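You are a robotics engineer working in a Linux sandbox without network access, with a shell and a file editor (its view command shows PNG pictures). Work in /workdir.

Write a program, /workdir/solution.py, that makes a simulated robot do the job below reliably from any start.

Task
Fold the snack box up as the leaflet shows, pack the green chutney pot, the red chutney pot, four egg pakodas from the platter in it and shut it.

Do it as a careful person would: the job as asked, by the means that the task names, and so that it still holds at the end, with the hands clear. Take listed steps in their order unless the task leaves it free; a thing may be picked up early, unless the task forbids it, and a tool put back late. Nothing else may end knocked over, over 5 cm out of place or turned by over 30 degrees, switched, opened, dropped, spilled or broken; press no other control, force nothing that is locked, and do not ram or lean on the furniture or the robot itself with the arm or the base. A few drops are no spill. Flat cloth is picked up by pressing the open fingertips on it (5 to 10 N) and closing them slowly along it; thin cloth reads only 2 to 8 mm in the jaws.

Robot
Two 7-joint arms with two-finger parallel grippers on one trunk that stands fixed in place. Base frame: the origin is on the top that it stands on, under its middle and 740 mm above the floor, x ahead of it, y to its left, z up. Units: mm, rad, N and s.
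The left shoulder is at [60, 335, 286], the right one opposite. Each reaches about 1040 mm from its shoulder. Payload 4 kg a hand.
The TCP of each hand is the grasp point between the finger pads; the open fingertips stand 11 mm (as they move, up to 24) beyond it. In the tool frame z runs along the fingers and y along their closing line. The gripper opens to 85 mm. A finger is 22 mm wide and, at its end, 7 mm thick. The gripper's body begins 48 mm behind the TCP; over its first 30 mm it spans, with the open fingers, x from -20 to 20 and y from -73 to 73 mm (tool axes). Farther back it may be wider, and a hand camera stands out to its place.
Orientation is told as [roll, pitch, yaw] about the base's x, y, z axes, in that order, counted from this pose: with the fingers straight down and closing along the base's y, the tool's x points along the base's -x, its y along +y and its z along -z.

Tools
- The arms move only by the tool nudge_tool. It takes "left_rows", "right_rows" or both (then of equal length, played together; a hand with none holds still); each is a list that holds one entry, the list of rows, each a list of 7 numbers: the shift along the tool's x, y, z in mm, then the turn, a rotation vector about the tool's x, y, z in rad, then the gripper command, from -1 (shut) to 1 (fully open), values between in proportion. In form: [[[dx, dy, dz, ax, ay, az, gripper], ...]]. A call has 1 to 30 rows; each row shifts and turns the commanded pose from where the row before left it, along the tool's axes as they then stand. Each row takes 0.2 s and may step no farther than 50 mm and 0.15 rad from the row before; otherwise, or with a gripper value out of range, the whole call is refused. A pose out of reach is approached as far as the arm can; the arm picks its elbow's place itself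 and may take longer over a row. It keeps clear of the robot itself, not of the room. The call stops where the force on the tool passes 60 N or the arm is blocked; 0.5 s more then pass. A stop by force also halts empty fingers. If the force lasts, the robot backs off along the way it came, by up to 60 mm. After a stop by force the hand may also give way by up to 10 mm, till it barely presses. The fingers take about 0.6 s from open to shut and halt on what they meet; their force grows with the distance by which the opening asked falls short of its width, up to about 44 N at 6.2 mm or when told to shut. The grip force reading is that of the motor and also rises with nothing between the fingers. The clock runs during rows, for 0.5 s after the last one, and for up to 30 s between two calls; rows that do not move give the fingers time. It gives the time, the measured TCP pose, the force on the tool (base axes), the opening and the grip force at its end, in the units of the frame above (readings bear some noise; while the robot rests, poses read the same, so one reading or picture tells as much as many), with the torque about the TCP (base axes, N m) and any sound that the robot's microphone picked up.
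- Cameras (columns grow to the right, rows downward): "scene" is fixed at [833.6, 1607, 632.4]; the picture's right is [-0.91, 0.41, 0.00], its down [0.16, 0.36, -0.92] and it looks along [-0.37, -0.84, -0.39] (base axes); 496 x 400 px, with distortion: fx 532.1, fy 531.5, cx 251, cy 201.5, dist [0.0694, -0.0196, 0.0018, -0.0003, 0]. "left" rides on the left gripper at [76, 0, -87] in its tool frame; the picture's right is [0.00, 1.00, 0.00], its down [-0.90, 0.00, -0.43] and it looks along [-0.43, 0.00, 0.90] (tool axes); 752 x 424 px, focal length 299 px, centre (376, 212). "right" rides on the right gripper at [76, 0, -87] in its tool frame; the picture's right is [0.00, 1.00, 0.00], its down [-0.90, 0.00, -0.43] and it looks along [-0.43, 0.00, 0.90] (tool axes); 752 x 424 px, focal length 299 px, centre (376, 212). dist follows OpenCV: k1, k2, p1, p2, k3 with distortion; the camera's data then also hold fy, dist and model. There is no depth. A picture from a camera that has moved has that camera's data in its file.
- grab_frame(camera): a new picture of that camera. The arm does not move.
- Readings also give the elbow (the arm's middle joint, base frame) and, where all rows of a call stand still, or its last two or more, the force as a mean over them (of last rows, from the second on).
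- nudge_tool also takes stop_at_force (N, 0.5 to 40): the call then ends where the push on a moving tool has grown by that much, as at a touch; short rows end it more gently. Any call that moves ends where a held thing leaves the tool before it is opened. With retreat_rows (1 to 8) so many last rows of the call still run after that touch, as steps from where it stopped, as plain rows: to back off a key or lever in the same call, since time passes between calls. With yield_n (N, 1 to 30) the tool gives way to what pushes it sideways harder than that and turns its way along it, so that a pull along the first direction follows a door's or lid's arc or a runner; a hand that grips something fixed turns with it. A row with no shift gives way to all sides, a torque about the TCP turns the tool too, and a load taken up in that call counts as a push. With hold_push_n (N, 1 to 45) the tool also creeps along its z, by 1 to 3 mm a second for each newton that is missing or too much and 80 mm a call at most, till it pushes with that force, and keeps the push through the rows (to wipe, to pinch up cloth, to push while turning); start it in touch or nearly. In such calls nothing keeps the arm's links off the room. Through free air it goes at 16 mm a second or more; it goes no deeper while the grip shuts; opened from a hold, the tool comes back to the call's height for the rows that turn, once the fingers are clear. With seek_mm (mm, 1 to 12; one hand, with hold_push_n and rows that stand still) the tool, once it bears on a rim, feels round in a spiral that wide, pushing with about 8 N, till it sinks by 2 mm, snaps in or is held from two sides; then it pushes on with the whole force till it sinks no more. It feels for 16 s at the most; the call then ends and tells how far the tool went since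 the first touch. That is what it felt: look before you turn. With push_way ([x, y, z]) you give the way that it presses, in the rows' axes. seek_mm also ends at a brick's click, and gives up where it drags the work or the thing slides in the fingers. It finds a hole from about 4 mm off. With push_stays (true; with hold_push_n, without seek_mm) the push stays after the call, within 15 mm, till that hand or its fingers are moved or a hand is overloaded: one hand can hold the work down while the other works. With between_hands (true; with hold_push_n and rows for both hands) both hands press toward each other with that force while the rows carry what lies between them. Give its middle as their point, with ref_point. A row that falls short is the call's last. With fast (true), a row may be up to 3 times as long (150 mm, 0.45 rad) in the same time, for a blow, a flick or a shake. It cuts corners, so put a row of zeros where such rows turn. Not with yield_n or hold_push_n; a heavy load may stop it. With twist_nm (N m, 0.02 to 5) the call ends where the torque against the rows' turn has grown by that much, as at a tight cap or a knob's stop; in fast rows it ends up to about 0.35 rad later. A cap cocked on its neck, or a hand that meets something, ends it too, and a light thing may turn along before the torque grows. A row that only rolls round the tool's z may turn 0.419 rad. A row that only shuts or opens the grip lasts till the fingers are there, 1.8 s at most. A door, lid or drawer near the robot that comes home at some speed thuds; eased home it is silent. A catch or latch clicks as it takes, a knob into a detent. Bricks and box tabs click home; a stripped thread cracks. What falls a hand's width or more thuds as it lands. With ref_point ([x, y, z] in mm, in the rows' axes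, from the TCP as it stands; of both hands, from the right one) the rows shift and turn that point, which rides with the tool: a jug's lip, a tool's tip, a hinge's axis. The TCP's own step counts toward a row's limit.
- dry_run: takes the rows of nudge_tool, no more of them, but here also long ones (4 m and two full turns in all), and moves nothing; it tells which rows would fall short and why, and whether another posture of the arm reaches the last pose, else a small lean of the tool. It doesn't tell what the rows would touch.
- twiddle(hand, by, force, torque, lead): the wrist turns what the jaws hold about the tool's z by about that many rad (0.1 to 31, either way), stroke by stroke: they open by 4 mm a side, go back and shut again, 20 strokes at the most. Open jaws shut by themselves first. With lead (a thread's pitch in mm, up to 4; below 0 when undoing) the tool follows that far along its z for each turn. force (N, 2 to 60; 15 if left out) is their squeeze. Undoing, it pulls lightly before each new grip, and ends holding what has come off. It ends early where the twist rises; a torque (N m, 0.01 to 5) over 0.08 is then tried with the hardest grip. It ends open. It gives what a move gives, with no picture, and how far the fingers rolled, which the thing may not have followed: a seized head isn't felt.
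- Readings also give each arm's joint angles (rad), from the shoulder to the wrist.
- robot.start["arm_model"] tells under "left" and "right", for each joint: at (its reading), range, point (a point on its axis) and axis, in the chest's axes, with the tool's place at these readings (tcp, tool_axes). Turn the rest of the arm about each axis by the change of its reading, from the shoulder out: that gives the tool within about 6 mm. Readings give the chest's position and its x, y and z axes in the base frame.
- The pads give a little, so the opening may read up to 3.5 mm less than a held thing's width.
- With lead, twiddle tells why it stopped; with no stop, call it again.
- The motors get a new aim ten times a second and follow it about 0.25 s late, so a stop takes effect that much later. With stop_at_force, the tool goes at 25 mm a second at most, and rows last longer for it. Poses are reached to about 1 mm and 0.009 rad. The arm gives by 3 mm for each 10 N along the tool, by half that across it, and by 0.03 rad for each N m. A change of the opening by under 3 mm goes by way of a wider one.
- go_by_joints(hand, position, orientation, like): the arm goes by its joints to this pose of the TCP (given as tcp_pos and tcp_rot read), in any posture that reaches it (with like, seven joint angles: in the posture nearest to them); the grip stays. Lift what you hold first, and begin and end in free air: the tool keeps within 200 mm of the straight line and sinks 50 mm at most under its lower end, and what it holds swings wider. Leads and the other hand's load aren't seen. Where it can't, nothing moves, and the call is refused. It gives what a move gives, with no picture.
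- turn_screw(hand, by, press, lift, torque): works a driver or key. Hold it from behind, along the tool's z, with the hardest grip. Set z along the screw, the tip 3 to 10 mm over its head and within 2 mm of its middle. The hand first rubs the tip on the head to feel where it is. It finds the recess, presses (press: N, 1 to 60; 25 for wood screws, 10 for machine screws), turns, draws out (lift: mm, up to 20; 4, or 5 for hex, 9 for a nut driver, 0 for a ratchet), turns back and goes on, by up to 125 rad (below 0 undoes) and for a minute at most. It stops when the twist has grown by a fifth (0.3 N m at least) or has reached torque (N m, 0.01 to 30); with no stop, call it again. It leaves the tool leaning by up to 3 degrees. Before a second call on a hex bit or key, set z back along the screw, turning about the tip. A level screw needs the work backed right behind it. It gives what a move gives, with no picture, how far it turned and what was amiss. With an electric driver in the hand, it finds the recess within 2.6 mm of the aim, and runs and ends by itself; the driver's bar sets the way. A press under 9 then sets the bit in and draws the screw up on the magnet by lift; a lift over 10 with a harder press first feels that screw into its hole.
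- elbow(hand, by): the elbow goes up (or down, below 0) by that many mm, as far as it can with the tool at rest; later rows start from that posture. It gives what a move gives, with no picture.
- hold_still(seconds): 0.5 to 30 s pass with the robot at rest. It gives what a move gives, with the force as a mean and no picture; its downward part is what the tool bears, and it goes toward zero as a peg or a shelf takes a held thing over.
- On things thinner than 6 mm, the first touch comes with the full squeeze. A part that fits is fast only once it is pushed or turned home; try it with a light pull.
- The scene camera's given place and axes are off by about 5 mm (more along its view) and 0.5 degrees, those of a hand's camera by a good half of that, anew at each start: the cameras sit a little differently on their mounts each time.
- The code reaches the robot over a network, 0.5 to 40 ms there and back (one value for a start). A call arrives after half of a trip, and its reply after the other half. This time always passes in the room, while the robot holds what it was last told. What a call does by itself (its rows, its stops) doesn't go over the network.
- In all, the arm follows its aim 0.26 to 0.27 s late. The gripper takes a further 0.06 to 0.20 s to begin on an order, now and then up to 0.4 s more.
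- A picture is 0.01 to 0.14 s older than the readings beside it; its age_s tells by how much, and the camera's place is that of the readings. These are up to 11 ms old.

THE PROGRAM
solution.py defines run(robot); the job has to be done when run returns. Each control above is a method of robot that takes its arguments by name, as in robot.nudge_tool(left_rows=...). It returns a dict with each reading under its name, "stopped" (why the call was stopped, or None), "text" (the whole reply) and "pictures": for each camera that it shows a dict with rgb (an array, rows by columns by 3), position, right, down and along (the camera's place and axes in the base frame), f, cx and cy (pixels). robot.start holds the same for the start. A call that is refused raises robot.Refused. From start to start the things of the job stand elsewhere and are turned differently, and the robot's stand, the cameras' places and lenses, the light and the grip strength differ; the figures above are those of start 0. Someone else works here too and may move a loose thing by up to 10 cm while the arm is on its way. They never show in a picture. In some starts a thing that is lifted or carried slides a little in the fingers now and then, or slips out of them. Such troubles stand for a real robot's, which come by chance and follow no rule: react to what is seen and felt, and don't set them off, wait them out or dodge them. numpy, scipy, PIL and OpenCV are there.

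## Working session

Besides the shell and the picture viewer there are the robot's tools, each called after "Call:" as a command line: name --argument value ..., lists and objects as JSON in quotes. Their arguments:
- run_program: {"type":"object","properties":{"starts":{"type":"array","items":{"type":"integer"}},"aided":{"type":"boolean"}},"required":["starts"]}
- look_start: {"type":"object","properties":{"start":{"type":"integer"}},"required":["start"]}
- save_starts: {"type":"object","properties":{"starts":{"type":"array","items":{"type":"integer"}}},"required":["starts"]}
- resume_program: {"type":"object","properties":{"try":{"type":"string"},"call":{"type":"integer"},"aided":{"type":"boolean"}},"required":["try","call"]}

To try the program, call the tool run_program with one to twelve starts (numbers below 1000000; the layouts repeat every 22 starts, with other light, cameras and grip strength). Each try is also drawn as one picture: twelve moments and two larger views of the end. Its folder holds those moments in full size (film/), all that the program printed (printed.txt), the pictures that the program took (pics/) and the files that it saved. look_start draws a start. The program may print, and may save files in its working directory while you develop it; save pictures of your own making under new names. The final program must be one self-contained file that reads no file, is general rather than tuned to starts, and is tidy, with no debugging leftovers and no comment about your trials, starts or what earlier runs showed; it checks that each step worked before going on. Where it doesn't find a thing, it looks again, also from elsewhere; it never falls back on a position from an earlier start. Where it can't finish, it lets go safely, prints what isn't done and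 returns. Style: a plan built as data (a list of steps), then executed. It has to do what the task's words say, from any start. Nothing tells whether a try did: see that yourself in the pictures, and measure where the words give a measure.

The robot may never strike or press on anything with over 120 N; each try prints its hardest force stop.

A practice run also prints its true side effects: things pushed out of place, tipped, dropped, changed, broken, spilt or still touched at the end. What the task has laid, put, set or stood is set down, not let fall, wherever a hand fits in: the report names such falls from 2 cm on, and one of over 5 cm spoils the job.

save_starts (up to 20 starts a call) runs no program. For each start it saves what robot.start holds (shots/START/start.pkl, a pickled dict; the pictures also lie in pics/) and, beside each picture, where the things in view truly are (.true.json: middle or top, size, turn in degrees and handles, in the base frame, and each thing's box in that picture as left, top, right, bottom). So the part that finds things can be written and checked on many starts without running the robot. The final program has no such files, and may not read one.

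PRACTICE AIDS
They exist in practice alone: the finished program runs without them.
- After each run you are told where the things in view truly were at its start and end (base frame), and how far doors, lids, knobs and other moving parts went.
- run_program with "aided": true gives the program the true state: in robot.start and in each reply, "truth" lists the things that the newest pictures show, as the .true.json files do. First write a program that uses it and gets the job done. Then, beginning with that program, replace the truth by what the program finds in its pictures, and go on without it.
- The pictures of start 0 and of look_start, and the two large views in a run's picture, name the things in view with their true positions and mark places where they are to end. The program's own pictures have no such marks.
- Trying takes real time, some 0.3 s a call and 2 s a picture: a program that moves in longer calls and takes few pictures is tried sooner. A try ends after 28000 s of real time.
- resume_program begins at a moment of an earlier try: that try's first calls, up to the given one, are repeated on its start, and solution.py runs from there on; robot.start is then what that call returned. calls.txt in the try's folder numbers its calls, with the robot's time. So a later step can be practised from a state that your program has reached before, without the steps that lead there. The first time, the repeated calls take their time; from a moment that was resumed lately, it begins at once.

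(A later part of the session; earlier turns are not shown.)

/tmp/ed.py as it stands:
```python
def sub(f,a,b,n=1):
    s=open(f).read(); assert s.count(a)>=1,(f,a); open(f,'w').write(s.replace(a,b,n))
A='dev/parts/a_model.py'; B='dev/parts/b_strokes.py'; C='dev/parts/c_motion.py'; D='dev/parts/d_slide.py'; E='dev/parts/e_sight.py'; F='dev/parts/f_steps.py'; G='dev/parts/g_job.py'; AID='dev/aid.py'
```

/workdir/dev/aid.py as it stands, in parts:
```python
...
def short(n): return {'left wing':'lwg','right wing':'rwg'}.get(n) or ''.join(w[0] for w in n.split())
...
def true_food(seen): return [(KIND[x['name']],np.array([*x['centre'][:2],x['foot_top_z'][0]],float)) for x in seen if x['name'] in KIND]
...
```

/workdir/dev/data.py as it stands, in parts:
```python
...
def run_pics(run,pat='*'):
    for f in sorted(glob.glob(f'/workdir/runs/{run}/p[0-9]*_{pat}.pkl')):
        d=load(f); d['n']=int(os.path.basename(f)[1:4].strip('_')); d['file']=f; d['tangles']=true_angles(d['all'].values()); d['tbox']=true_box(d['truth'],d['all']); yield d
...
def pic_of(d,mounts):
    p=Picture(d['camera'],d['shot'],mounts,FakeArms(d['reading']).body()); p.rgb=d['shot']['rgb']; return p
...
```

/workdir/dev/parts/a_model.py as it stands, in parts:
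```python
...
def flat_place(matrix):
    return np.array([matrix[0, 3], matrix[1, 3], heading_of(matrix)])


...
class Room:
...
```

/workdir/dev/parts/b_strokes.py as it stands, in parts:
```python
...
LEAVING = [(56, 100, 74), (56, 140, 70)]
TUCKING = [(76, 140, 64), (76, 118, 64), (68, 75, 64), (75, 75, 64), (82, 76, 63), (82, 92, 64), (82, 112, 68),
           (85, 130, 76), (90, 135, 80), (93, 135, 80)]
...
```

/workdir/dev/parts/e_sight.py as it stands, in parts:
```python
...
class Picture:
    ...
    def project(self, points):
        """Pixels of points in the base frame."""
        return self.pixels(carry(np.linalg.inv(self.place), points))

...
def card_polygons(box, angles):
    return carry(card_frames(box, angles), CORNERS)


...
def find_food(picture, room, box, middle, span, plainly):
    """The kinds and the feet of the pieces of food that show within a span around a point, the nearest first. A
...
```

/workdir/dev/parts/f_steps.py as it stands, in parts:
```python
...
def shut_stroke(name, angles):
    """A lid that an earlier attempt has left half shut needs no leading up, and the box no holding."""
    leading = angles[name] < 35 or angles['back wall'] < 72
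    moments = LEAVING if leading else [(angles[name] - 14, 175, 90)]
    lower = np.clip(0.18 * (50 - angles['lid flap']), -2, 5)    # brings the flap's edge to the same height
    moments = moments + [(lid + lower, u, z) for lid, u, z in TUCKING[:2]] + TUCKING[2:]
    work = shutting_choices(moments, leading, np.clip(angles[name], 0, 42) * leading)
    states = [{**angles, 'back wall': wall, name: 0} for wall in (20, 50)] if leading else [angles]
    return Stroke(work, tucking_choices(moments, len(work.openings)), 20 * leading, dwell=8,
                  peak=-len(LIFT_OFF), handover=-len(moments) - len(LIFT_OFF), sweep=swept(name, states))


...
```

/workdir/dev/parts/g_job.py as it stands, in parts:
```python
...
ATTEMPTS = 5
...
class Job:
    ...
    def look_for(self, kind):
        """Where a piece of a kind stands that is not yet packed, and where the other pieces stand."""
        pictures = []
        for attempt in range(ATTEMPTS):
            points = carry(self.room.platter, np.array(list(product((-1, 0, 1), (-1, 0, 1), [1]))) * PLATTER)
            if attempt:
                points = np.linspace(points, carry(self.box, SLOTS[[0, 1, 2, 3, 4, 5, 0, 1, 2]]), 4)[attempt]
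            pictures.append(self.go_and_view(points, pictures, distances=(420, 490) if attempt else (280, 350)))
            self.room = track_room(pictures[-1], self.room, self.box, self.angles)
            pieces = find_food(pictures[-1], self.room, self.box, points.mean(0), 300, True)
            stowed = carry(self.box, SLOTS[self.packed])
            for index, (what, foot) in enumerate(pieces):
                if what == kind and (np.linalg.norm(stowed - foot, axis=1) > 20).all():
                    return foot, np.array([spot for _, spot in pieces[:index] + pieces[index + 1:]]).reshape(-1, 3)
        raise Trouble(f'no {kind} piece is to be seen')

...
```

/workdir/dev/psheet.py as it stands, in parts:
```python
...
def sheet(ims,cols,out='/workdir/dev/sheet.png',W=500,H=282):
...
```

```bash
cd /workdir; cat dev/parts/c_motion.py; cat dev/data.py; cat dev/lib.py; cat dev/psheet.py; cat dev/lg
```

```text
# ---------------------------------------------------------------- moving the arms

DOWN_POSE = np.diag([-1.0, 1, -1])
OUT_OF_REACH = 'a pose is out of reach'


class Arms:
    """Sends rows to the robot and keeps track of what each hand was last told."""

    def __init__(self, robot):
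        self.robot = robot
        self.reading = dict(robot.start)
        self.aim = {hand: self.tool(hand) for hand in HANDS}
        self.opening = {hand: min(self.reading[f'{hand}_opening'], FULL_OPENING) for hand in HANDS}
        self.pressing, self.heard = {}, []
        for hand in HANDS:
            # An upper arm that starts bent backward stays so: it might meet a shelf on its way through the upright.
            _, lift, roll = self.joints(hand)[:3] * JOINT_SIGNS[hand][:3]
            ELBOW_SWIVEL[hand] = -32.0 * np.sign(roll) if lift < 0 else 0.0

    def tool(self, hand):
        axes = Rotation.from_euler('xyz', self.reading[f'{hand}_tcp_rot']).as_matrix() @ DOWN_POSE
        return pose(self.reading[f'{hand}_tcp_pos'], axes)

    def force(self, hand):
        return np.array(self.reading[f'{hand}_ft_force'])

    def width(self, hand):
        return self.reading[f'{hand}_opening']

    def squeeze(self, hand):
        return self.reading[f'{hand}_finger_force']

    def body(self):
        """Centres and radii of spheres that cover the robot as it stands, but for its dark mast."""
        feet = STAND[STAND[:, 0] >= 0]
        centres, radii = [feet[:, :3]], [feet[:, 3]]
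        for hand in HANDS:
            grip, elbow = carry(self.tool(hand), hand_spheres(self.width(hand))), self.reading[f'{hand}_elbow']
            centres += [grip, np.linspace(SHOULDER[hand], elbow, 9), np.linspace(elbow, grip[-1], 7)]
            radii += [HAND_RADII + 2, np.full(16, 54)]
        return np.vstack(centres), np.concatenate(radii)

    def note(self, reply):
        self.reading.update(reply)
        self.heard += re.findall(r'\w+', reply.get('heard') or '')
        return reply

    def play(self, paths, openings=None, stride=40.0, swing=0.14, carrying=False, **options):
        """Leads the hands through equally many poses each; returns why the robot stopped, if it did. Card that
        comes off the fingers ends the move only if something is being carried."""
        count = len(next(iter(paths.values())))
        openings = {hand: np.broadcast_to((openings or {}).get(hand, self.opening[hand]), count) for hand in paths}
        moment, hitches = 0, 0
        while moment < count:
            rows, aims, moments = self.make_rows(paths, openings, moment, stride, swing)
            reply = self.note(self.robot.nudge_tool(**{f'{hand}_rows': [rows[hand]] for hand in paths}, **options))
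            stopped = reply['stopped']
            for hand in paths:
                self.aim[hand] = self.tool(hand) if stopped else aims[hand]
                self.opening[hand] = (rows[hand][-1][6] + 1) / 2 * FULL_OPENING
            if not stopped and 'out of reach' in reply['text'] and self.falls_short(paths):
                return OUT_OF_REACH
            if not stopped:
                moment = moments[-1]
                for hand in paths:
                    self.mind_elbow(hand)
            elif 'left the tool' in stopped and not carrying and hitches < 6:
                moment, hitches = moments[int(re.search(r'row (\d+)', stopped).group(1)) - 1], hitches + 1
            else:
                return stopped
        return None

    def falls_short(self, hands):
        corners = 100 * np.eye(3)
        return any(abs(carry(self.aim[hand], corners) - carry(self.tool(hand), corners)).max() > 22 for hand in hands)

    def make_rows(self, paths, openings, moment, stride, swing):
        """One call's rows from a moment of the paths on, the aims they end at and the moment due at each row. A call
        turns a hand only so far, since the elbow swings along with it."""
        rows, aims, moments = {hand: [] for hand in paths}, {hand: self.aim[hand] for hand in paths}, [moment]
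        while (moment < len(next(iter(paths.values()))) and len(moments) <= 30
               and all(sum(np.linalg.norm(row[3:6]) for row in done) < 0.9 for done in rows.values())):
            steps = {hand: np.linalg.inv(aims[hand]) @ path[moment] for hand, path in paths.items()}
            turns = {hand: Rotation.from_matrix(step[:3, :3]).as_rotvec() for hand, step in steps.items()}
            parts = 1 + int(max(max(np.linalg.norm(steps[hand][:3, 3]) / stride, np.linalg.norm(turns[hand]) / swing)
                                for hand in paths))
            for hand in paths:
                shift, twist = steps[hand][:3, 3] / parts, turns[hand] / parts
                grip = float(2 * openings[hand][moment] / FULL_OPENING - 1)
                rows[hand].append([*shift.tolist(), *twist.tolist(), grip])
                aims[hand] = aims[hand] @ pose(shift, Rotation.from_rotvec(twist).as_matrix())
            moment += parts == 1
            moments.append(moment)
        return rows, aims, moments

    def follow(self, paths, openings=None, **options):
        stopped = self.play(paths, openings, **options)
        if stopped:
            raise Trouble(f'the arm stopped: {stopped}')

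    def grip(self, hand, opening):
        self.follow({hand: [self.aim[hand]] * 4}, {hand: opening})

    def grasp(self, hand):
        """Shuts the fingers round a piece of food, no harder than it takes to carry it."""
        for opening in (42.5, 38, 34, 30, 24):
            self.grip(hand, opening)
            if self.squeeze(hand) > 11:
                return
        raise Trouble('the fingers have found no food')

    def holds_food(self, hand):
        return self.width(hand) > max(self.opening[hand] + 0.7, 24) and self.squeeze(hand) > 5

    def set_down(self, hand, put, unsure=16.0):
        """Lowers a piece till it stands, feeling for the last of the way; lets go of it and lifts the hand."""
        self.follow({hand: [shifted(put, unsure * UP)]}, carrying=True)
        self.play({hand: [shifted(put, rise * UP) for rise in (10, 5, 2, -1, -4)]}, stop_at_force=2.5, carrying=True)
        self.settle()
        self.follow({hand: [shifted(self.aim[hand], rise * UP) for rise in (0, 0, 0, 0, 20, 72)]},
                    {hand: self.width(hand) + 10})

    def press(self, hand, force):
        """Presses straight down and keeps the push up till the hand is moved."""
        axes = self.tool(hand)[:3, :3]
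        row = [0.0] * 6 + [2 * self.opening[hand] / FULL_OPENING - 1]
        for _ in range(5):
            reply = self.note(self.robot.nudge_tool(
                **{f'{hand}_rows': [[row] * 6]}, hold_push_n=float(force), push_stays=True,
                push_way=(axes.T @ unit(give(axes, -UP))).tolist()))
            if not reply['stopped'] and self.force(hand)[2] > 0.8 * force:
                return

    def bear_on(self, hand, way, force):
        """Leads a hand on along a way till it pushes with a force, as the arm's give differs with its posture; gives
        the shift that this took."""
        start, further = self.aim[hand], 0.0
        for _ in range(4):
            missing = force + self.force(hand) @ way
            if missing < 1.2 or further > 17:
                break
            further += min(0.85 * missing, 7)
            self.follow({hand: [shifted(start, further * way)]})
        return further * way

    def wait(self, seconds):
        self.note(self.robot.hold_still(seconds=float(seconds)))

    def settle(self):
        """Takes the poses that free hands have reached as their aims."""
        for hand in HANDS:
            if hand not in self.pressing:
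                self.aim[hand] = self.tool(hand)

    def joints(self, hand):
        return np.array(self.reading[f'{hand}_joint angles'])

    def elbow_drift(self, hand):
        """The way from the elbow to where the planning assumes it."""
        return arm_spheres(hand, posture_for(hand, self.tool(hand))[0])[2] - self.reading[f'{hand}_elbow']

    def mind_elbow(self, hand):
        """Takes an elbow that has wandered back to where the planning assumes it."""
        drift = self.elbow_drift(hand)
        rise = drift[2] if ELBOW_SWIVEL[hand] else drift[2] + 20
        if np.linalg.norm(drift) > 55 and abs(rise) > 8:
            with suppress(self.robot.Refused):
                self.note(self.robot.elbow(hand=hand, by=float(np.clip(rise, -300, 300))))

    def astray(self, hand):
        return np.linalg.norm(self.elbow_drift(hand)) > 170 or (self.joints(hand)[1] < 0) != bool(ELBOW_SWIVEL[hand])

    def take_posture(self, hand, tool):
        """Goes to a pose by the joints, into the posture that the planning assumes."""
        now = self.joints(hand)
        posture = posture_for(hand, tool)[0]
        elbow = arm_spheres(hand, posture)[2] - SHOULDER[hand]
        swing, lift = np.arctan2(elbow[1], elbow[0]), np.arccos(elbow[2] / UPPER_ARM)
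        like = np.r_[swing, lift, 0, sum(elbow_angles(posture[2])), posture[3:]] * JOINT_SIGNS[hand]
        if ELBOW_SWIVEL[hand]:
            like[:3] = like[0] + np.copysign(np.pi, now[0]), -lift, np.copysign(2.4, now[2])
        angles = Rotation.from_matrix(tool[:3, :3] @ DOWN_POSE).as_euler('xyz')
        self.note(self.robot.go_by_joints(hand=hand, position=tool[:3, 3].tolist(), orientation=angles.tolist(),
                                          like=like.tolist()))
        self.settle()


SLOWNESS = np.array([2, 2, 0.004, 1, 1, 0.8])     # s for each unit of a posture's parts
MAST_SWING = 1.9                                  # rad


def travel_time(hand, start, tools):
    """A rough time in s from one pose to others. An arm has to draw in to swing past the mast."""
    first, others = posture_for(hand, start)[0], posture_for(hand, tools)[0]
    behind = [-np.sign(SHOULDER[hand][1]) * posture[..., 0] > MAST_SWING for posture in (first, others)]
    return (abs(others - first) * SLOWNESS).max(-1) + 8 * (behind[0] != behind[1])


class NoWay(Trouble):
    """The hands cannot get there."""


class Route:
    """Finds paths that keep the hands clear of everything. A state holds the postures of both arms."""

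    def __init__(self, room, box, angles, openings, free_hands, carrying):
        self.room, self.to_box, self.angles = room, np.linalg.inv(box), angles
        self.spheres = {hand: hand_spheres(openings[hand]) for hand in HANDS}
        self.free_hands, self.carrying, self.needed = free_hands, carrying, 0

    def gaps(self, states):
        bodies, found = [], []
        for hand, postures in zip(HANDS, np.swapaxes(states, 0, 1)):
            tools = tool_for(hand, postures)
            free, body = self.room.freedom(hand, tools, self.spheres[hand])
            bodies.append(body)
            if hand in self.free_hands:
                found += [free, card_gap(carry(self.to_box, body), BODY_RADII, self.angles) - 4,
                          (body[..., 2] - BODY_RADII).min(-1) - 20]
                if hand == self.carrying:
                    found.append(card_gap(carry(self.to_box @ tools, 13 * UP[None]), 22, self.angles))
        return np.array([*found, sphere_gap(bodies[0], BODY_RADII, bodies[1], BODY_RADII) - 8]).T

    @staticmethod
    def line(start, end, fineness=1):
        """The states after start, a row's time apart."""
        shift = max(np.linalg.norm(np.diff(tool_for(hand, np.array([start[n], end[n]]))[:, :3, 3], axis=0))
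                    for n, hand in enumerate(HANDS))
        count = int(max((abs(end - start) * SLOWNESS).max() / 0.2, shift / 55)) + 1
        return np.linspace(start, end, fineness * count + 1)[1:]

    def advance(self, start, end):
        """The states on the line that can be reached, and whether these are all."""
        states = self.line(start, end, 3)
        clear = np.logical_and.accumulate((self.gaps(states) >= self.needed).all(-1))
        return states[clear], clear[-1]

    def search(self, ends, movers, rng, tries):
        """Grows a tree of ways from either end till the two meet; gives the corners of the way found."""
        if self.advance(*ends)[1]:
            return list(ends)
        trees = [[[end]] for end in ends]
        for attempt in range(tries):
            grown, met = trees[attempt % 2], trees[1 - attempt % 2]
            spread = min(0.3 + attempt / 60, 1.3) * np.array([0.5, 0.2, 90, 0.25, 0.25, 0.5])
            aim = ends[0] + rng.uniform(0, 1, (2, 1)) * (ends[1] - ends[0]) + spread * rng.normal([0, 1, 0, 0, 1, 0], 1, (2, 6))
            way = self.nearest(grown, np.where(movers[:, None], aim, ends[0]))
            moved = movers & (rng.uniform(size=2) < 0.7) if movers.all() else movers
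            states, _ = self.advance(way[-1], np.where(moved[:, None], aim, way[-1]))
            if len(states) > 3:
                grown.append(way + [states[-2]])
                rest = self.nearest(met, states[-2])
                if self.advance(states[-2], rest[-1])[1]:
                    return (grown[-1] + rest[::-1])[::-1 if attempt % 2 else 1]
        return None

    @staticmethod
    def nearest(ways, state):
        return ways[int((((np.array([way[-1] for way in ways]) - state) * SLOWNESS) ** 2).sum((1, 2)).argmin())]

    def by_turns(self, ends, rng):
        """A way on which one arm swings aside and waits there while the other one goes to its goal."""
        for swing, (hand, first) in product((0, 50, -35, 115), zip(HANDS, np.eye(2, dtype=bool))):
            stops, way = ends[[0, 0, 1, 1]], level(swing * np.sign(SHOULDER[hand][1]))
            stops[1:3, first] = posture_for(hand, pose(SHOULDER[hand] + 360 * way - 80 * UP, tool_axes(-UP, way)))[0]
            if (self.gaps(stops) >= self.needed).all():
                corners = [stops[0]]
                for leg, movers in enumerate((first, ~first, first)):
                    found = corners and self.search(stops[leg:leg + 2], movers, rng, 150)
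                    corners = found and corners + found[1:]
                if corners:
                    return corners
        return None

    def shorten(self, corners, rng):
        for _ in range(25):
            first, last = sorted(rng.uniform(0, len(corners) - 1, 2))
            cut = [corners[int(at)] + at % 1 * (corners[int(at) + 1] - corners[int(at)]) for at in (first, last)]
            if int(first) < int(last) and self.advance(*cut)[1]:
                corners = corners[:int(first) + 1] + cut + corners[int(last) + 1:]
        way, at = corners[:1], 0
        while at < len(corners) - 1:
            at = next((to for to in range(len(corners) - 1, at + 1, -1) if self.advance(corners[at], corners[to])[1]),
                      at + 1)
            way.append(corners[at])
        return way

    def plan(self, starts, goals, rng):
        """The paths to the goals. A free hand that has no goal moves only if it must let the other one pass."""
        ends = np.array([[posture_for(hand, tools[hand])[0] for hand in HANDS] for tools in (starts, starts | goals)])
        self.needed = np.minimum(self.gaps(ends).min(0) - 3, 0)
        told, free = (np.isin(HANDS, list(hands)) for hands in (goals, self.free_hands))
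        corners = (self.search(ends, told, rng, 120) or self.search(ends, free, rng, 250)
                   or (self.by_turns(ends, rng) if free.all() else None) or self.search(ends, free, rng, 600))
        if corners is None:
            raise NoWay('there is no free way for the hands')
        if len(corners) > 2:
            corners = self.shorten(corners, rng)
        states = np.vstack([self.line(start, end) for start, end in zip(corners, corners[1:])])
        return {hand: tool_for(hand, states[:, n]) for n, hand in enumerate(HANDS)
                if hand in goals or np.ptp(states[:, n], axis=0).max() > 1e-6}
exec(open('/workdir/dev/psheet.py').read().split("if __name__")[0])
class FakeArms(Arms):
    def __init__(s,reading):
        s.reading=reading; s.opening={h:reading[h+'_opening'] for h in HANDS}; s.pressing={}
def starts(): return sorted(int(d) for d in os.listdir('/workdir/shots'))
def start_data(n):
    s=pickle.load(open(f'/workdir/shots/{n}/start.pkl','rb')); return s
def true_world(n):
    T=layouts()[n%22]
    if n%22==13: T['snack box leaflet']={'centre':[437,116,0],'yaw':-123}
    return tpose(T['snack box'],-90),Room(tpose(T['snack box leaflet']),tpose(T['platter']),true_table(n))
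def run_pics(run,pat='*'):
    for f in sorted(glob.glob(f'/workdir/runs/{run}/p[0-9]*_{pat}.pkl')):
        d=load(f); d['n']=int(os.path.basename(f)[1:4].strip('_')); d['file']=f; d['tangles']=true_angles(d['all'].values()); d['tbox']=true_box(d['truth'],d['all']); yield d
def mounts0(): return {c:np.eye(4) for c in('scene',*HANDS)}
def pic_of(d,mounts):
    p=Picture(d['camera'],d['shot'],mounts,FakeArms(d['reading']).body()); p.rgb=d['shot']['rgb']; return p
def draw(p,clear,box,angles,scale=1):
    im=np.dstack([np.clip((p.tone+1.8)*130,0,255)]*3); im[~clear]*=[.6,.6,1]; im=cv2.resize(im.astype(np.uint8),None,fx=scale,fy=scale,interpolation=cv2.INTER_LINEAR)
    e=expected_edges(p,clear,box,angles); sh,cl=find_steps(p,e,3)
    for px,n,s,c in zip(e.pixel,e.normal,sh,cl):
        a=(px+.5)*scale-.5; cv2.line(im,tuple(np.rint(a*16).astype(int)),tuple(np.rint((a+5*n)*16).astype(int)),(0,220,0) if c>.5 and abs(s)<1.5 else (255,200,0) if c>.5 else (255,0,0),1,cv2.LINE_AA,4)
    return im
import glob,pickle,json,time,sys,os
_src=''.join(open(f).read() for f in sorted(glob.glob('/workdir/dev/parts/*.py')))
open('/tmp/built_%d.py'%os.getuid(),'w').write(_src)
exec(compile(_src,'/tmp/built_%d.py'%os.getuid(),'exec'))
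np.set_printoptions(precision=1,suppress=True,linewidth=200)
def truths(n):
    T={}
    for f in glob.glob(f'/workdir/shots/{n}/pics/*.true.json'):
        for x in json.load(open(f))['things']: T[x['name']]=x
    return T
def tpose(x,dy=0): return flat_pose(*x['centre'][:2],x['yaw']+dy)
def layouts():
    out={}
    for f in glob.glob('/workdir/shots/*/pics/*.true.json'):
        for x in json.load(open(f))['things']: out.setdefault(int(f.split('/')[3])%22,{})[x['name']]=x
    out[1].setdefault('snack box leaflet',{'centre':[-190,200,0],'yaw':93}); out[13].setdefault('snack box leaflet',{'centre':[460,130,0],'yaw':-130})
    return out
def true_table(n):
    r=np.sqrt(.5); n%=22
    if n==1: return np.array([[1,0,-310],[-1,0,-470],[0,-1,-452],[0,1,-900.]])
    if n==4: return np.array([[1,0,-700],[-1,0,-62],[0,1,-428],[0,-1,-900.]])
    if n==9: return np.array([[1,0,-650],[-1,0,-122],[0,1,-376],[0,-1,-900.]])
    return np.array([[-r,r,-275],[r,-r,-480],[r,r,-940],[-r,-r,-200.]])
def world(n):
    T=layouts()[n%22]; box=tpose(T['snack box'],-90); l=tpose(T['snack box leaflet']); p=tpose(T['platter'])
    return box,Room(l,p,true_table(n))
import sys
exec(open('/workdir/dev/aid.py').read())
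def sheet(ims,cols,out='/workdir/dev/sheet.png',W=500,H=282):
    o=[]
    for t,a in ims:
        a=np.clip(a,0,255).astype(np.uint8)
        if a.ndim==2: a=np.dstack([a]*3)
        if a.shape[1]==496: a=a[60:340]
        a=cv2.resize(a[...,::-1],(W,H),interpolation=cv2.INTER_AREA).copy(); cv2.putText(a,t,(3,14),0,0.45,(0,0,255),1); o.append(a)
    while len(o)%cols: o.append(o[0]*0)
    cv2.imwrite(out,np.vstack([np.hstack(o[i:i+cols]) for i in range(0,len(o),cols)]))
if __name__=='__main__':
    ims=[]
    for n in sys.argv[2:]:
        f=glob.glob(f'/workdir/runs/{sys.argv[1]}/p{int(n):03d}_*.pkl')[0]; d=load(f); ims.append((os.path.basename(f)[:-4]+' '+d['tag'],d['shot']['rgb']))
    sheet(ims,3)
#!/bin/bash
# lg RUN from to [width]
awk -v a=$2 -v b=$3 '{n=substr($1,2)+0} n>=a&&n<=b' /workdir/runs/$1/log.txt | sed 's/hardest press of base.*//; s/nudg/n/' | cut -c1-${4:-130}
```

```bash
cd /workdir; python - <<'E'
exec(open('/tmp/ed.py').read())
sub(F,"""    leading = angles[name] < 35 or angles['back wall'] < 72
    moments = LEAVING if leading else [(angles[name] - 14, 175, 90)]
    lower = np.clip(0.18 * (50 - angles['lid flap']), -2, 5)    # brings the flap's edge to the same height""",
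"""    lid, wall, flap = (angles.get(panel, 0) for panel in (name, 'back wall', 'lid flap'))
    leading = lid < 35 or wall < 72
    moments = LEAVING if leading else [(lid - 14, 175, 90)]
    lower = np.clip(0.18 * (50 - flap), -2, 5)    # brings the flap's edge to the same height""")
sub(F,"""[(lid + lower, u, z) for lid, u, z in TUCKING[:2]]""","""[(angle + lower, u, z) for angle, u, z in TUCKING[:2]]""")
sub(F,"np.clip(angles[name], 0, 42)","np.clip(lid, 0, 42)")
sub(F,"'back wall': wall, name: 0} for wall in (20, 50)]","'back wall': angle, name: 0} for angle in (20, 50)]")
sub(G,"SLOTS[[0, 1, 2, 3, 4, 5, 0, 1, 2]]), 4)[attempt]","SLOTS[[0, 1, 2, 3, 4, 5, 0, 1, 2]]), ATTEMPTS)[attempt]")
E
grep -n "angles\[" dev/parts/*.py | head; dev/lg 074_start12 376 400; dev/lg 074_start15 494 515
cat > /tmp/f1.py <<'E'
exec(open('/workdir/dev/data.py').read())
for run,ns in (('074_start12',(381,383)),('074_start15',(500,503))):
  for d in run_pics(run):
    if d['n'] in ns:
        p=pic_of(d,d['mounts']); room=Room(*d['room'])
        print(d['file'],d['tag'],'platter',flat_place(room.platter),[ (x['centre'],x['yaw']) for x in d['truth'] if x['name']=='platter'])
        T=true_food(d['truth']); print('  true',[(k,list(v.round())) for k,v in T if k!='pakoda'])
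        g=[v for k,v in T if k=='green'][0]
        print('  found',[(k,list(v.round())) for k,v in find_food(p,room,d['box'],g,100,False) if k!='pakoda'])
E
python /tmp/f1.py | sed 's/np.float64//g'
```

```text
dev/parts/b_strokes.py:127:    moments = [(angles[wall], start, rise, opening) for rise, opening in ((40, 36), (15, 36), (0, 36), (0, 36), (0, 0),
dev/parts/g_job.py:374:            raise Trouble(f'the {step.panel} stands at {self.angles[step.panel]:.0f} degrees')
#376 t650 n3 | L -157,50,211 F-1,1,0 w30 g0 de96 | R -120,-269,162 F0,-0,1 w50 g0 de16 
#377 t651 elbo0 | L -157,50,210 F1,-0,1 w30 g0 de50  left hand OOR: row 1
@379 bw: bw36 t651 [1188s]
#380 t656 n5 | L -92,281,169 F0,0,0 w30 g0 de39 
#382 t658 n4 | L -35,178,90 F0,0,2 w64 g0 de30 
#384 t659 n4 | L -34,194,25 F1,1,4 w68 g2 de32 
#385 t665 n4 | L -34,193,21 F-0,-1,6 w47 g5 de31 
#386 t671 n4 | L -34,192,21 F0,-2,6 w43 g4 de30 
#387 t677 n4 | L -34,193,20 F-0,-0,6 w40 g3 de30 
#388 t684 n4 | L -34,192,19 F1,-0,5 w35 g2 de33 
#389 t684 n4 | L -36,192,15 F0,1,-0 w26 g0 de32 LT1l
#390 t687 n4 | L -34,193,16 F-0,0,1 w25 g0 de31 
#391 t688 n2 | L -33,192,72 F-0,-1,1 w25 g0 de32 
#392 t688 n1 | R -114,-260,176 F1,0,-0 w50 g0 de14 
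#393 t690 n5 | L -9,52,243 F0,0,-0 w25 g0 de71 
#394 t691 elbo0 | L -9,52,244 F-0,0,1 w25 g0 de67  left hand OOR: row 1
@396 recover:  t691 [1243s]
#397 t694 n5 | L -93,281,170 F-0,-0,0 w25 g0 de30 
#399 t696 n5 | L -54,225,211 F0,0,-0 w25 g0 de68 
#400 t697 elbo0 | L -54,225,211 F0,0,0 w25 g0 de34  left hand OOR: row 1
#494 t903 n3 | L -5,51,176 F1,1,0 w18 g0 de74 
#495 t905 elbo0 | L -4,51,175 F0,0,0 w18 g0 de50  left hand OOR: row 1
@497 move 321,432,-124:  t905 [1713s]
#498 t907 n4 | L -94,168,173 F-1,-0,0 w18 g0 de33 
#499 t908 n2 | L -137,233,168 F1,1,-0 w18 g0 de54 
#501 t910 n3 | L -236,304,93 F-1,-0,0 w64 g0 de64 
#502 t912 elbo0 | L -236,304,94 F0,-0,-1 w64 g0 de40  left hand OOR: row 1
#504 t914 n4 | L -237,305,22 F0,0,-1 w64 g0 de45 
#505 t916 n4 | L -236,305,17 F0,0,0 w42 g0 de40 
#506 t918 n4 | L -236,305,17 F-1,1,-0 w38 g0 de43 
#507 t919 n4 | L -236,305,16 F-0,-0,-1 w34 g0 de45 
#508 t921 n4 | L -236,305,16 F-1,0,-0 w31 g0 de45 
#509 t922 n4 | L -236,305,15 F0,-0,1 w24 g0 de45 
#510 t923 n2 | L -237,304,72 F1,-1,-0 w24 g0 de40 
#511 t924 n1 | R 361,16,175 F-0,1,-0 w51 g0 de10 
#512 t926 n5 | L -95,160,152 F1,-1,0 w24 g0 de26 
#513 t927 n4 | L -2,51,174 F1,-0,-0 w24 g0 de85 
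#514 t929 elbo0 | L -3,52,174 F-1,-0,0 w24 g0 de50  left hand OOR: row 1
/workdir/runs/074_start12/p381_left.pkl pack look_for platter [516.  622.5 149. ] [([517.0, 624.0, 6.0], 149.0)]
  true [('green', [(511.0), (537.0), (12.0)]), ('red', [(444.0), (577.0), (12.0)])]
  found [('green', [(510.0), (538.0), (12.0)]), ('red', [(444.0), (576.0), (12.0)])]
/workdir/runs/074_start12/p383_left.pkl pack platter [516.  622.5 149. ] [([517.0, 624.0, 6.0], 149.0)]
  true [('green', [(513.0), (572.0), (12.0)]), ('red', [(444.0), (577.0), (12.0)])]
  found [('green', [(512.0), (550.0), (12.0)]), ('red', [(444.0), (576.0), (12.0)])]
/workdir/runs/074_start15/p500_left.pkl pack look_for platter [ 618.   462.  -120.5] [([618.0, 464.0, 6.0], -122.0)]
  true [('green', [(705.0), (455.0), (12.0)]), ('red', [(663.0), (389.0), (12.0)])]
  found [('green', [(706.0), (456.0), (12.0)]), ('red', [(665.0), (390.0), (12.0)])]
/workdir/runs/074_start15/p503_left.pkl pack platter [ 618.   462.  -120.5] [([618.0, 464.0, 6.0], -122.0)]
  true [('green', [(705.0), (455.0), (12.0)]), ('red', [(663.0), (389.0), (12.0)])]
  found [('green', [(706.0), (456.0), (12.0)]), ('red', [(665.0), (390.0), (12.0)]), ('green', [(707.0), (367.0), (12.0)])]
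```

```bash
cd /workdir; ls runs/074_start15 | tr '\n' ' ' | cut -c1-1500; echo; cat > /tmp/f2.py <<'E'
exec(open('/workdir/dev/data.py').read())
ims=[]
for run,ns in (('074_start12',(381,383,395)),('074_start15',(500,503,515))):
  for d in run_pics(run):
    if d['n'] in ns:
        p=pic_of(d,d['mounts']); im=d['shot']['rgb'].copy()
        for x in d['truth']:
            if 'chutney' in x['name']:
                print(run,d['n'],x['name'],x['centre'],x.get('foot_top_z'),x.get('size'),d['shot']['age_s'] if 'age_s' in d['shot'] else '')
                px=p.project(np.array([[*x['centre'][:2],x['foot_top_z'][1]]],float))[0]; cv2.circle(im,tuple(px.astype(int)),3,(0,0,255),-1)
        ims.append((f"{run} {d['n']}",im))
sheet(ims,3,W=620,H=350)
E
python /tmp/f2.py; grep -n "Side\|side eff\|moved\|someone" -i runs/074_start15/*.txt | head -5 | cut -c1-300
```

```text
calls.txt film film.png log.pkl log.txt p005_left.pkl p011_left.pkl p020_left.pkl p024_right.pkl p031_right.pkl p035_right.pkl p036_scene.pkl p039_right.pkl p040_scene.pkl p046_left.pkl p047_scene.pkl p055_left.pkl p056_right.pkl p057_scene.pkl p078_right.pkl p079_scene.pkl p082_left.pkl p083_scene.pkl p091_right.pkl p092_scene.pkl p095_right.pkl p096_scene.pkl p102_left.pkl p103_scene.pkl p110_right.pkl p111_left.pkl p112_scene.pkl p128_left.pkl p129_scene.pkl p136_left.pkl p137_right.pkl p138_scene.pkl p153_right.pkl p154_scene.pkl p158_right.pkl p159_left.pkl p160_scene.pkl p175_right.pkl p176_scene.pkl p179_left.pkl p180_scene.pkl p187_right.pkl p188_scene.pkl p191_right.pkl p192_left.pkl p193_scene.pkl p205_left.pkl p206_scene.pkl p210_right.pkl p211_left.pkl p212_scene.pkl p227_right.pkl p228_scene.pkl p235_right.pkl p236_left.pkl p237_scene.pkl p255_right.pkl p256_scene.pkl p258_left.pkl p259_scene.pkl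 p268_right.pkl p269_scene.pkl p276_right.pkl p277_left.pkl p278_scene.pkl p294_right.pkl p295_scene.pkl p298_left.pkl p299_scene.pkl p310_left.pkl p311_scene.pkl p313_left.pkl p314_right.pkl p315_scene.pkl p330_left.pkl p331_scene.pkl p338_left.pkl p339_scene.pkl p352_right.pkl p353_scene.pkl p357_right.pkl p358_left.pkl p359_scene.pkl p378_left.pkl p379_scene.pkl p384_right.pkl p385_left.pkl p386_scene.pkl p399_left.pkl p400_scene.pkl p404_left.pkl p405_scene.pkl p408_right.pkl p409_left.pkl p410_scene.pkl p421_right.pkl p422_scene.pkl p424_left.pkl p425_right.pkl p426_

074_start12 381 green chutney pot [511.0, 537.0, 26.0] [12.0, 39.0] [46.0, 46.0, 27.0] 0.081
074_start12 381 red chutney pot [444.0, 577.0, 26.0] [12.0, 39.0] [46.0, 46.0, 27.0] 0.081
074_start12 383 green chutney pot [513.0, 572.0, 26.0] [12.0, 39.0] [46.0, 46.0, 27.0] 0.066
074_start12 383 red chutney pot [444.0, 577.0, 26.0] [12.0, 39.0] [46.0, 46.0, 27.0] 0.066
074_start12 395 green chutney pot [497.0, 583.0, 32.0] [-1.0, 66.0] [46.0, 46.0, 27.0] 0.075
074_start12 395 red chutney pot [444.0, 577.0, 26.0] [12.0, 39.0] [46.0, 46.0, 27.0] 0.075
074_start15 500 green chutney pot [705.0, 455.0, 26.0] [12.0, 39.0] [46.0, 46.0, 27.0] 0.04
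074_start15 500 red chutney pot [663.0, 389.0, 26.0] [12.0, 39.0] [46.0, 46.0, 27.0] 0.04
074_start15 503 green chutney pot [705.0, 455.0, 26.0] [12.0, 39.0] [46.0, 46.0, 27.0] 0.023
074_start15 503 red chutney pot [663.0, 389.0, 26.0] [12.0, 39.0] [46.0, 46.0, 27.0] 0.023
074_start15 515 green chutney pot [674.0, 447.0, 32.0] [3.0, 61.0] [46.0, 46.0, 27.0] 0.045
074_start15 515 red chutney pot [663.0, 389.0, 26.0] [12.0, 39.0] [46.0, 46.0, 27.0] 0.045
```

View /workdir/dev/sheet.png

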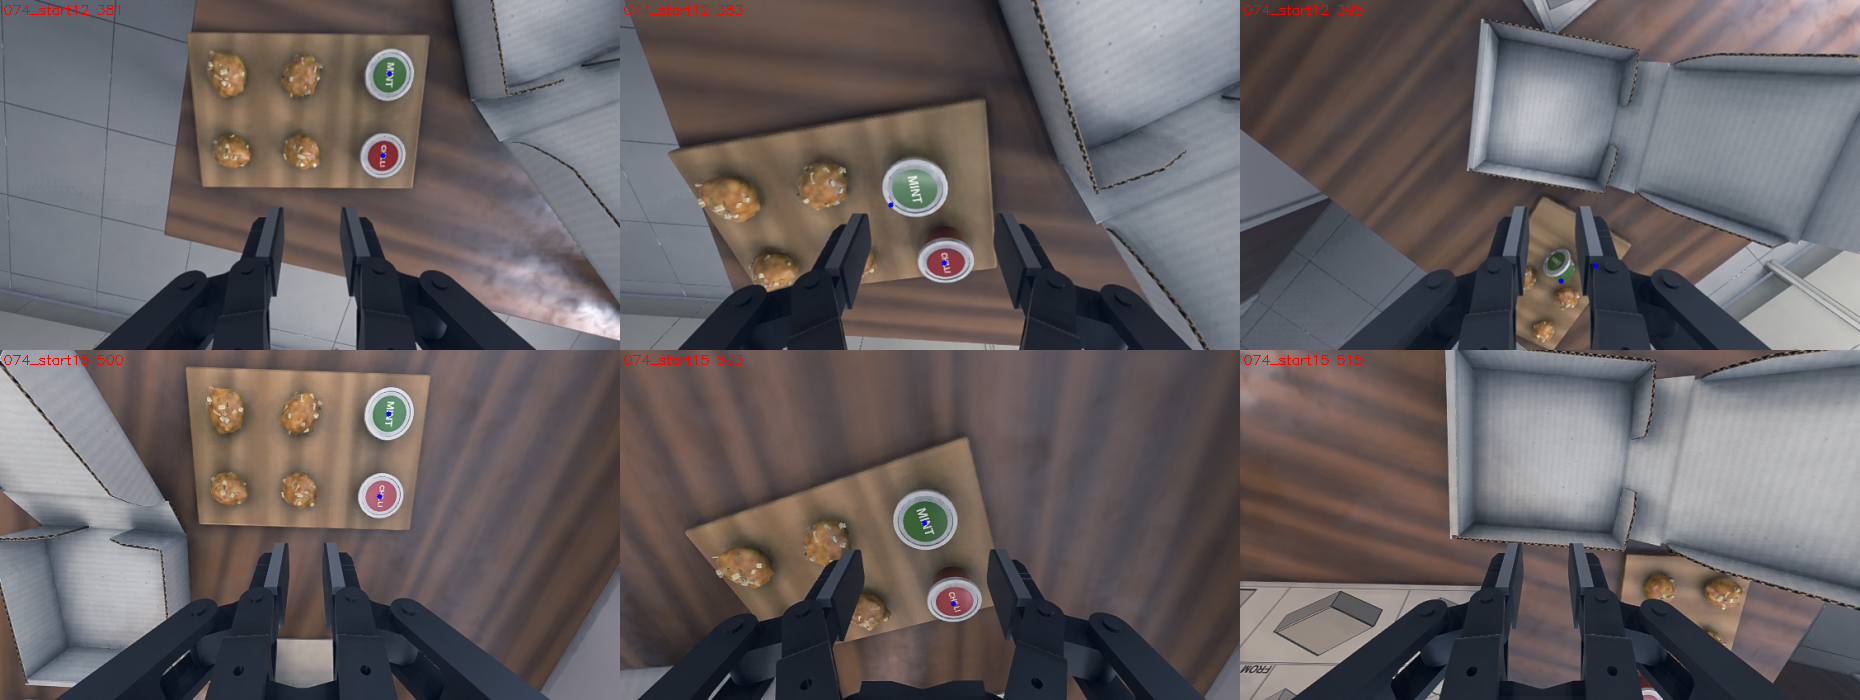

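```bash
cd /workdir; cat runs/074_start10/printed.txt | cut -c1-600; dev/lg 074_start10 28 75; ls runs/074_start10 | grep '^p0' | tr '\n' ' '
```

```text
get set: the box is not to be seen
get set: the box is not to be seen
get set: the box is not to be seen
get set: the box is not to be seen
get set: the box is not to be seen
get set: the box is not to be seen
Stopped, since too many attempts have failed. Not done: raise the left wall; raise the right wall; turn the left front ear in; turn the right front ear in; crease the inner wall; raise the front wall; roll the inner wall down till its tabs click; turn the left back ear in; turn the right back ear in; crease the left wing; crease the right wing; crease the lid's flap; raise the back wall; pack the green chutney pot; pack the red chutney pot; pack egg pakoda 1 of 4; pack egg pakoda 2 of 4; pack egg pakoda 3 of 4; pack egg pakoda 4 of 4; shut the lid with its flaps inside
@33 cal 3:  [t212, 367s]
#29 t51 n4 | R -80,-30,153 F1,0,-1 w85 g0 de16 
#30 t53 n4 | R -73,-43,152 F0,-1,1 w85 g0 de1 
#31 t55 n4 | R -61,-57,149 F0,-0,0 w85 g0 de12 
@33 cal 3:  t55 [92s]
#34 t75 n8 | L 42,-3,77 F-0,0,-1 w50 g0 de23 | R -172,-263,248 F1,-0,-0 w85 g0 de6 
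#37 t76 n4 | L 44,-2,8 F-0,-0,-1 w50 g0 de24 
#38 t81 n19 | L 43,-38,7 F-1,3,8 w50 g1 de9 
#39 t85 n15 | L 27,-49,7 F3,2,9 w50 g2 de8 
#40 t86 n5 | L 43,2,29 F0,0,0 w50 g0 de3 
#41 t89 n5 | L 175,87,159 F1,-0,0 w50 g0 de2 | R 84,-50,229 F-0,-0,1 w85 g0 de21 
#44 t91 n6 | L 30,114,286 F-0,0,-0 w50 g0 de69 | R 148,-100,179 F-0,-0,0 w85 g0 de6 
#45 t92 elbo0 | L 31,114,286 F0,-0,0 w50 g0 de55  left hand OOR: row 1
#46 t94 n2 | L -14,105,336 F-0,0,1 w50 g0 de81 | R 170,-115,170 F0,-0,-0 w85 g0 de2 
#47 t95 elbo0 | L -14,104,336 F-0,1,0 w50 g0 de68  left hand OOR: row 1
#50 t97 n4 | R 104,-80,204 F-0,0,-1 w85 g0 de93 
#51 t99 elbo0 | R 105,-80,205 F-0,0,-1 w85 g0 de9 
#52 t100 n2 | R 73,-64,228 F-0,-0,0 w85 g0 de53 
#55 t103 n4 | L 26,140,327 F-0,0,-1 w50 g0 de124 | R 194,-190,167 F1,-0,-0 w85 g0 de79 
#56 t105 elbo0 | L 26,140,327 F-0,-1,0 w50 g0 de44  left hand OOR: row 1
#57 t106 elbo0 | R 194,-190,167 F0,0,-0 w85 g0 de7 
#60 t108 n4 | R 44,-61,239 F0,0,1 w85 g0 de86 
#61 t110 elbo0 | R 45,-61,239 F-1,-1,-0 w85 g0 de11 
#64 t112 n1 | L 27,141,341 F-1,0,1 w50 g0 de43 
#65 t112 n1 | R 46,-62,254 F-0,-0,0 w85 g0 de10 
#66 t114 n5 | R 88,-42,226 F1,-0,0 w85 g0 de20 
#67 t115 n3 | R 116,-27,215 F-0,0,-1 w85 g0 de37 
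#70 t117 n3 | L 25,138,326 F0,0,-0 w50 g0 de44 | R 171,-113,170 F0,-0,-0 w85 g0 de2 
#73 t120 n9 | L -138,34,221 F-0,0,0 w50 g0 de6 
#74 t121 n5 | L -159,-25,174 F-1,-0,0 w50 g0 de20 
p005_left.pkl p012_left.pkl p018_left.pkl p021_right.pkl p028_right.pkl p032_right.pkl p033_scene.pkl p035_left.pkl p036_scene.pkl p042_right.pkl p043_scene.pkl p048_left.pkl p049_scene.pkl p053_right.pkl p054_scene.pkl p058_left.pkl p059_scene.pkl p062_right.pkl p063_scene.pkl p068_right.pkl p069_scene.pkl p071_left.pkl p072_scene.pkl p075_left.pkl p076_scene.pkl p080_right.pkl p081_scene.pkl p084_right.pkl p085_scene.pkl p089_right.pkl p090_scene.pkl p092_left.pkl p093_scene.pkl p096_right.pkl p097_scene.pkl 
```

```bash
cd /workdir; cat dev/parts/d_slide.py; sed -n '/^class Room/,$p' dev/parts/a_model.py
```

```text
# ---------------------------------------------------------------- sliding the box to a better place

CELL = np.array([20.0, 20.0, 6.0])      # x, y and heading
CELL_RANGE = np.array([19, 19, 35])
CELL_COST = np.array([0.25, 0.25, 0.3])
GRIP_COST = 7.0
MISFIT = -40.0      # the score of a stroke for which the hands have no room


class Slides:
    """The places to which the box can be slid from where it is, with what it costs and the way there."""

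    def __init__(self, room, box, angles, depth):
        self.room, self.grips = room, sliding_grips(angles, depth)
        points = card_points(angles)
        raised = (points[:, 2] > 6) | (abs(points[:, :2]) < 92).all(1)
        self.flat, self.raised = points[~raised], points[raised]
        self.weight = np.array([[-20, -30, 0], [-20, 30, 0], [-20 if angles.get('back wall') else -100, 0, 0]])

        cells = np.stack(np.meshgrid(*(np.arange(-n, n + 1) for n in CELL_RANGE), indexing='ij'), -1)
        coords = flat_place(box) + cells * CELL
        near = room.on_table(flat_pose(*np.moveaxis(coords, -1, 0))[..., None, :3, 3]) > -60
        gaps = np.full(near.shape, -99.0)
        gaps[near] = np.concatenate([self.card_gap(flat_pose(*part.T))
                                     for part in np.array_split(coords[near], 40)])
        free = gaps > min(0, self.card_gap(box)) - 9
        self.coords, self.gaps = coords[free], gaps[free]
        self.places = flat_pose(*self.coords.T)
        count = len(self.coords)
        index = np.full(np.add(free.shape, 1), -1)
        index[:-1, :-1, :-1][free] = np.arange(count)
        stands = room.on_table(carry(self.places, self.weight)) > 10
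        stands[index[tuple(CELL_RANGE)]] = True

        self.holds = list(product(HANDS, range(len(self.grips.costs))))
        edges = []
        for layer, (hand, grip) in enumerate(self.holds, 1):
            spare = self.hand_room(hand, grip, self.places)
            held = np.r_[spare > 0, False]
            toll = 1 + 4 * np.clip(1 - np.minimum(spare, self.gaps) / 15, 0, 1) + 3 * np.maximum(-self.gaps, 0)
            for axis in range(3):
                beside = np.roll(index, -1, axis)[:-1, :-1, :-1][free]
                nodes = np.flatnonzero(held[:-1] & held[beside])
                edges.append([layer * count + nodes, layer * count + beside[nodes],
                              CELL_COST[axis] * np.maximum(toll[nodes], toll[beside[nodes]])])
            nodes = np.flatnonzero(held[:-1] & stands)
            edges.append([nodes, layer * count + nodes, (GRIP_COST + self.grips.costs[grip]) / 2 + 0 * nodes])
        starts, ends, costs = (np.concatenate(part) for part in zip(*edges))
        graph = sparse.csr_matrix((costs, (starts, ends)), shape=[count * (len(self.holds) + 1)] * 2)
        costs, self.previous = csgraph.dijkstra(graph, False, index[tuple(CELL_RANGE)], True)
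        self.costs = costs[:count]

    def card_gap(self, places):
        return self.room.card_room(places, self.flat, self.raised) - 7

    def hand_room(self, hand, grip, places):
        tools = places @ self.grips.keys[grip, -1]
        spans = np.linalg.norm(tools[:, :3, 3] - WRIST * tools[:, :3, 2] - SHOULDER[hand], axis=-1)
        spare = np.minimum(spans - SPANS[0], SPANS[1] - spans)
        spare[spare > 0] = self.room.freedom(hand, tools[spare > 0], self.grips.spheres[-1])[0]
        return spare - 3

    def best_for(self, due, later, tries=400):
        """The place that suits at least one of the strokes that are due, and all strokes as well as can be. Those
        for which there are few places count most."""
        strokes = due + later
        nodes = np.flatnonzero(np.isfinite(self.costs) & ((self.gaps > 1) | (self.costs == 0)))
        hopes = np.array([stroke.promise(self.room, self.places[nodes]) for stroke in strokes]).T
        hopes[hopes < -12] = MISFIT
        weights = np.r_[1 + 90 / (20 + (hopes[:, :len(due)] > MISFIT).sum(0)), 0.8 ** np.arange(1, len(later) + 1)]
        bounds = np.where(hopes[:, :len(due)].max(1) > MISFIT, hopes @ weights - 0.3 * self.costs[nodes], -np.inf)
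        found, beat = None, -np.inf
        for attempt in range(tries):
            at = bounds.argmax() if attempt else self.costs[nodes].argmin()
            if attempt and bounds[at] <= beat + 2:
                break
            scores = hopes[at].copy()
            for index in np.flatnonzero(scores > MISFIT):
                pick = strokes[index].best(self.room, self.places[nodes[at]])
                scores[index] = pick.score if pick and pick.room > 3 else MISFIT
                value = scores @ weights - 0.3 * self.costs[nodes[at]]
                if value < beat:
                    break
            else:
                if scores[:len(due)].max() > MISFIT:
                    found, beat = nodes[at], value
            apart = np.linalg.norm((self.coords[nodes] - self.coords[nodes[at]]) / CELL * [1, 1, 0.6], axis=1)
            bounds -= min((hopes[at] - scores) @ weights, 40) * 0.5 * np.exp(-(apart / 2) ** 2)
            bounds[at] = -np.inf
        return found

    def legs_to(self, node):
        """For each grip on the way to a place: the hand, the grip's poses and the places that the box passes."""
        chain = [node]
        while self.previous[chain[-1]] >= 0:
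            chain.append(self.previous[chain[-1]])
        legs = []
        for layer, states in groupby(chain[::-1], lambda state: state // len(self.coords)):
            nodes = np.array(list(states)) % len(self.coords)
            if layer:
                hand, grip = self.holds[layer - 1]
                legs.append((hand, self.grips.paths[grip], self.straighten(hand, grip, self.coords[nodes])))
        return legs

    def straighten(self, hand, grip, corners):
        def line(start, end):
            return np.linspace(start, end, int(np.abs((end - start) / CELL).max() * 2) + 2)[1:]

        def spare(coords):
            places = flat_pose(*coords.T)
            return min(self.card_gap(places).min(), self.hand_room(hand, grip, places).min(), 12)

        way, at = [corners[:1]], 0
        while at < len(corners) - 1:
            to = next((to for to in range(len(corners) - 1, at + 1, -1)
                       if spare(line(corners[at], corners[to])) > spare(corners[at:to + 1]) - 3), at + 1)
            way.append(line(corners[at], corners[to]))
            at = to
        return flat_pose(*np.vstack(way).T)
class Room:
    leaflet: np.ndarray
    platter: np.ndarray
    table: np.ndarray           # half planes that bound a part of the table known to be there
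    doubt: float = 0.0          # how far the leaflet and the platter may be from these places
    platter_height: float = PLATTER[2] + FOOD_HEIGHT
    maps: tuple = field(default=None, init=False)

    def loose_gap(self, centres, radii):
        """The least gap between spheres and the leaflet or the platter with its food."""
        x, y, z = np.moveaxis(carry(np.linalg.inv(self.leaflet), centres), -1, 0)
        face = z * sin(30) - (y + LEAFLET[1]) * cos(30)
        section = np.max([face, y - LEAFLET[1], z - LEAFLET[2]], 0)
        ends = abs(x) - LEAFLET[0]
        leaflet = np.where((section > 0) & (ends > 0), np.hypot(section, ends), np.maximum(section, ends))
        beyond = abs(carry(np.linalg.inv(self.platter), centres)) - [*PLATTER[:2], self.platter_height]
        platter = np.linalg.norm(np.maximum(beyond, 0), axis=-1) + np.minimum(beyond.max(-1), 0)
        return (np.minimum(leaflet, platter) - radii).min(-1) - self.doubt

    def depth(self, points):
        """How far points lie behind the middle of the leaflet."""
        return carry(np.linalg.inv(self.leaflet), points)[..., 1]

    def freedom(self, hand, tool, spheres):
        """The room, in mm, that an arm has at these tool poses, and the centres of all its spheres."""
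        posture, room = posture_for(hand, tool)
        grip, arm = carry(tool, spheres), arm_spheres(hand, posture)
        whole, radii = np.concatenate([grip, arm], -2), np.r_[HAND_RADII, ARM_RADII]
        tops = np.stack([highest_elbow(hand, posture), grip[..., -1, :]], -2)
        overhead = np.maximum(HEADROOM - ARM_RADII.max() - tops[..., 2], -200 - self.depth(tops)).min(-1)
        behind = (BACKROOM - HAND_RADII - self.depth(grip)).min(-1)
        room = np.min([room, overhead, behind, self.loose_gap(whole, radii) - 8,
                       sphere_gap(grip, HAND_RADII, STAND[:, :3], STAND[:, 3]) - 10,
                       sphere_gap(arm[..., 1:, :], ARM_RADII[1:], MAST[:, :3], MAST[:, 3])], 0)
        return room, whole

    def on_table(self, points):
        """How far the outermost of the points lies inside the known table."""
        return -(points[..., :2] @ self.table[:, :2].T + self.table[:, 2]).max((-1, -2))

    def card_room(self, places, flat, raised):
        """The least gap that points of the card have to the things on the table, with the box at each of some
        places. Card that lies flat can pass under the robot's stand."""
        if self.maps is None:
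            axis = np.arange(-MAP_SPAN, MAP_SPAN + 1, MAP_STEP)
            spots = np.stack(np.meshgrid(axis, axis, [0.0], indexing='ij'), -1)
            loose = self.loose_gap(spots, 0)
            feet = STAND[STAND[:, 2] < 200]
            stand = (np.linalg.norm(spots[..., :2] - feet[:, :2], axis=-1) - feet[:, 3]).min(-1)
            self.maps = loose, np.minimum(loose, stand)
        gaps = []
        for points, clearance in zip((flat, raised), self.maps):
            cells = np.rint(carry(places, points)[..., :2] / MAP_STEP)
            cells = np.clip(cells.astype(int) + MAP_SPAN // MAP_STEP, 0, len(clearance) - 1)
            gaps.append(clearance[cells[..., 0], cells[..., 1]].min(-1, initial=99))
        return np.minimum(*gaps)
```

```bash
cd /workdir; cat > /tmp/f3.py <<'E'
exec(open('/workdir/dev/data.py').read())
run=sys.argv[1]; ns=list(map(int,sys.argv[2:])); ims=[]
for d in run_pics(run):
    if d['n'] in ns:
        p=pic_of(d,d['mounts']); im=d['shot']['rgb'].copy()
        print(d['n'],d['tag'],'est',flat_place(d['box']),'true',None if d['tbox'] is None else flat_place(d['tbox']),{short(k):v for k,v in d['tangles'].items() if abs(v)>3},{short(k):round(v) for k,v in d['angles'].items()})
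        for poly in card_polygons(d['box'],d['angles']):
            px=p.project(poly)
            if abs(px).max()<3000: cv2.polylines(im,[px.astype(np.int32)],True,(255,0,0),1)
        ims.append((f"{run} {d['n']}",im))
sheet(ims,3,W=560,H=316)
E
python /tmp/f3.py 074_start10 35 36 42 43 48 53
```

```text
35 glance est [219.  413.9  57. ] true [219.2 414.7  57.3] {} {}
36 glance est [219.  413.9  57. ] true [219.2 414.6  57.4] {} {}
42 inspect est [243.3 434.6 -38.5] true [232.2 402.2  52.1] {} {}
43 inspect est [243.3 434.6 -38.5] true [232.2 402.2  52.1] {} {}
48 inspect est [243.3 434.6 -38.5] true [232.3 402.1  51.9] {} {}
53 inspect est [243.3 434.6 -38.5] true [232.2 402.   52. ] {} {}
```

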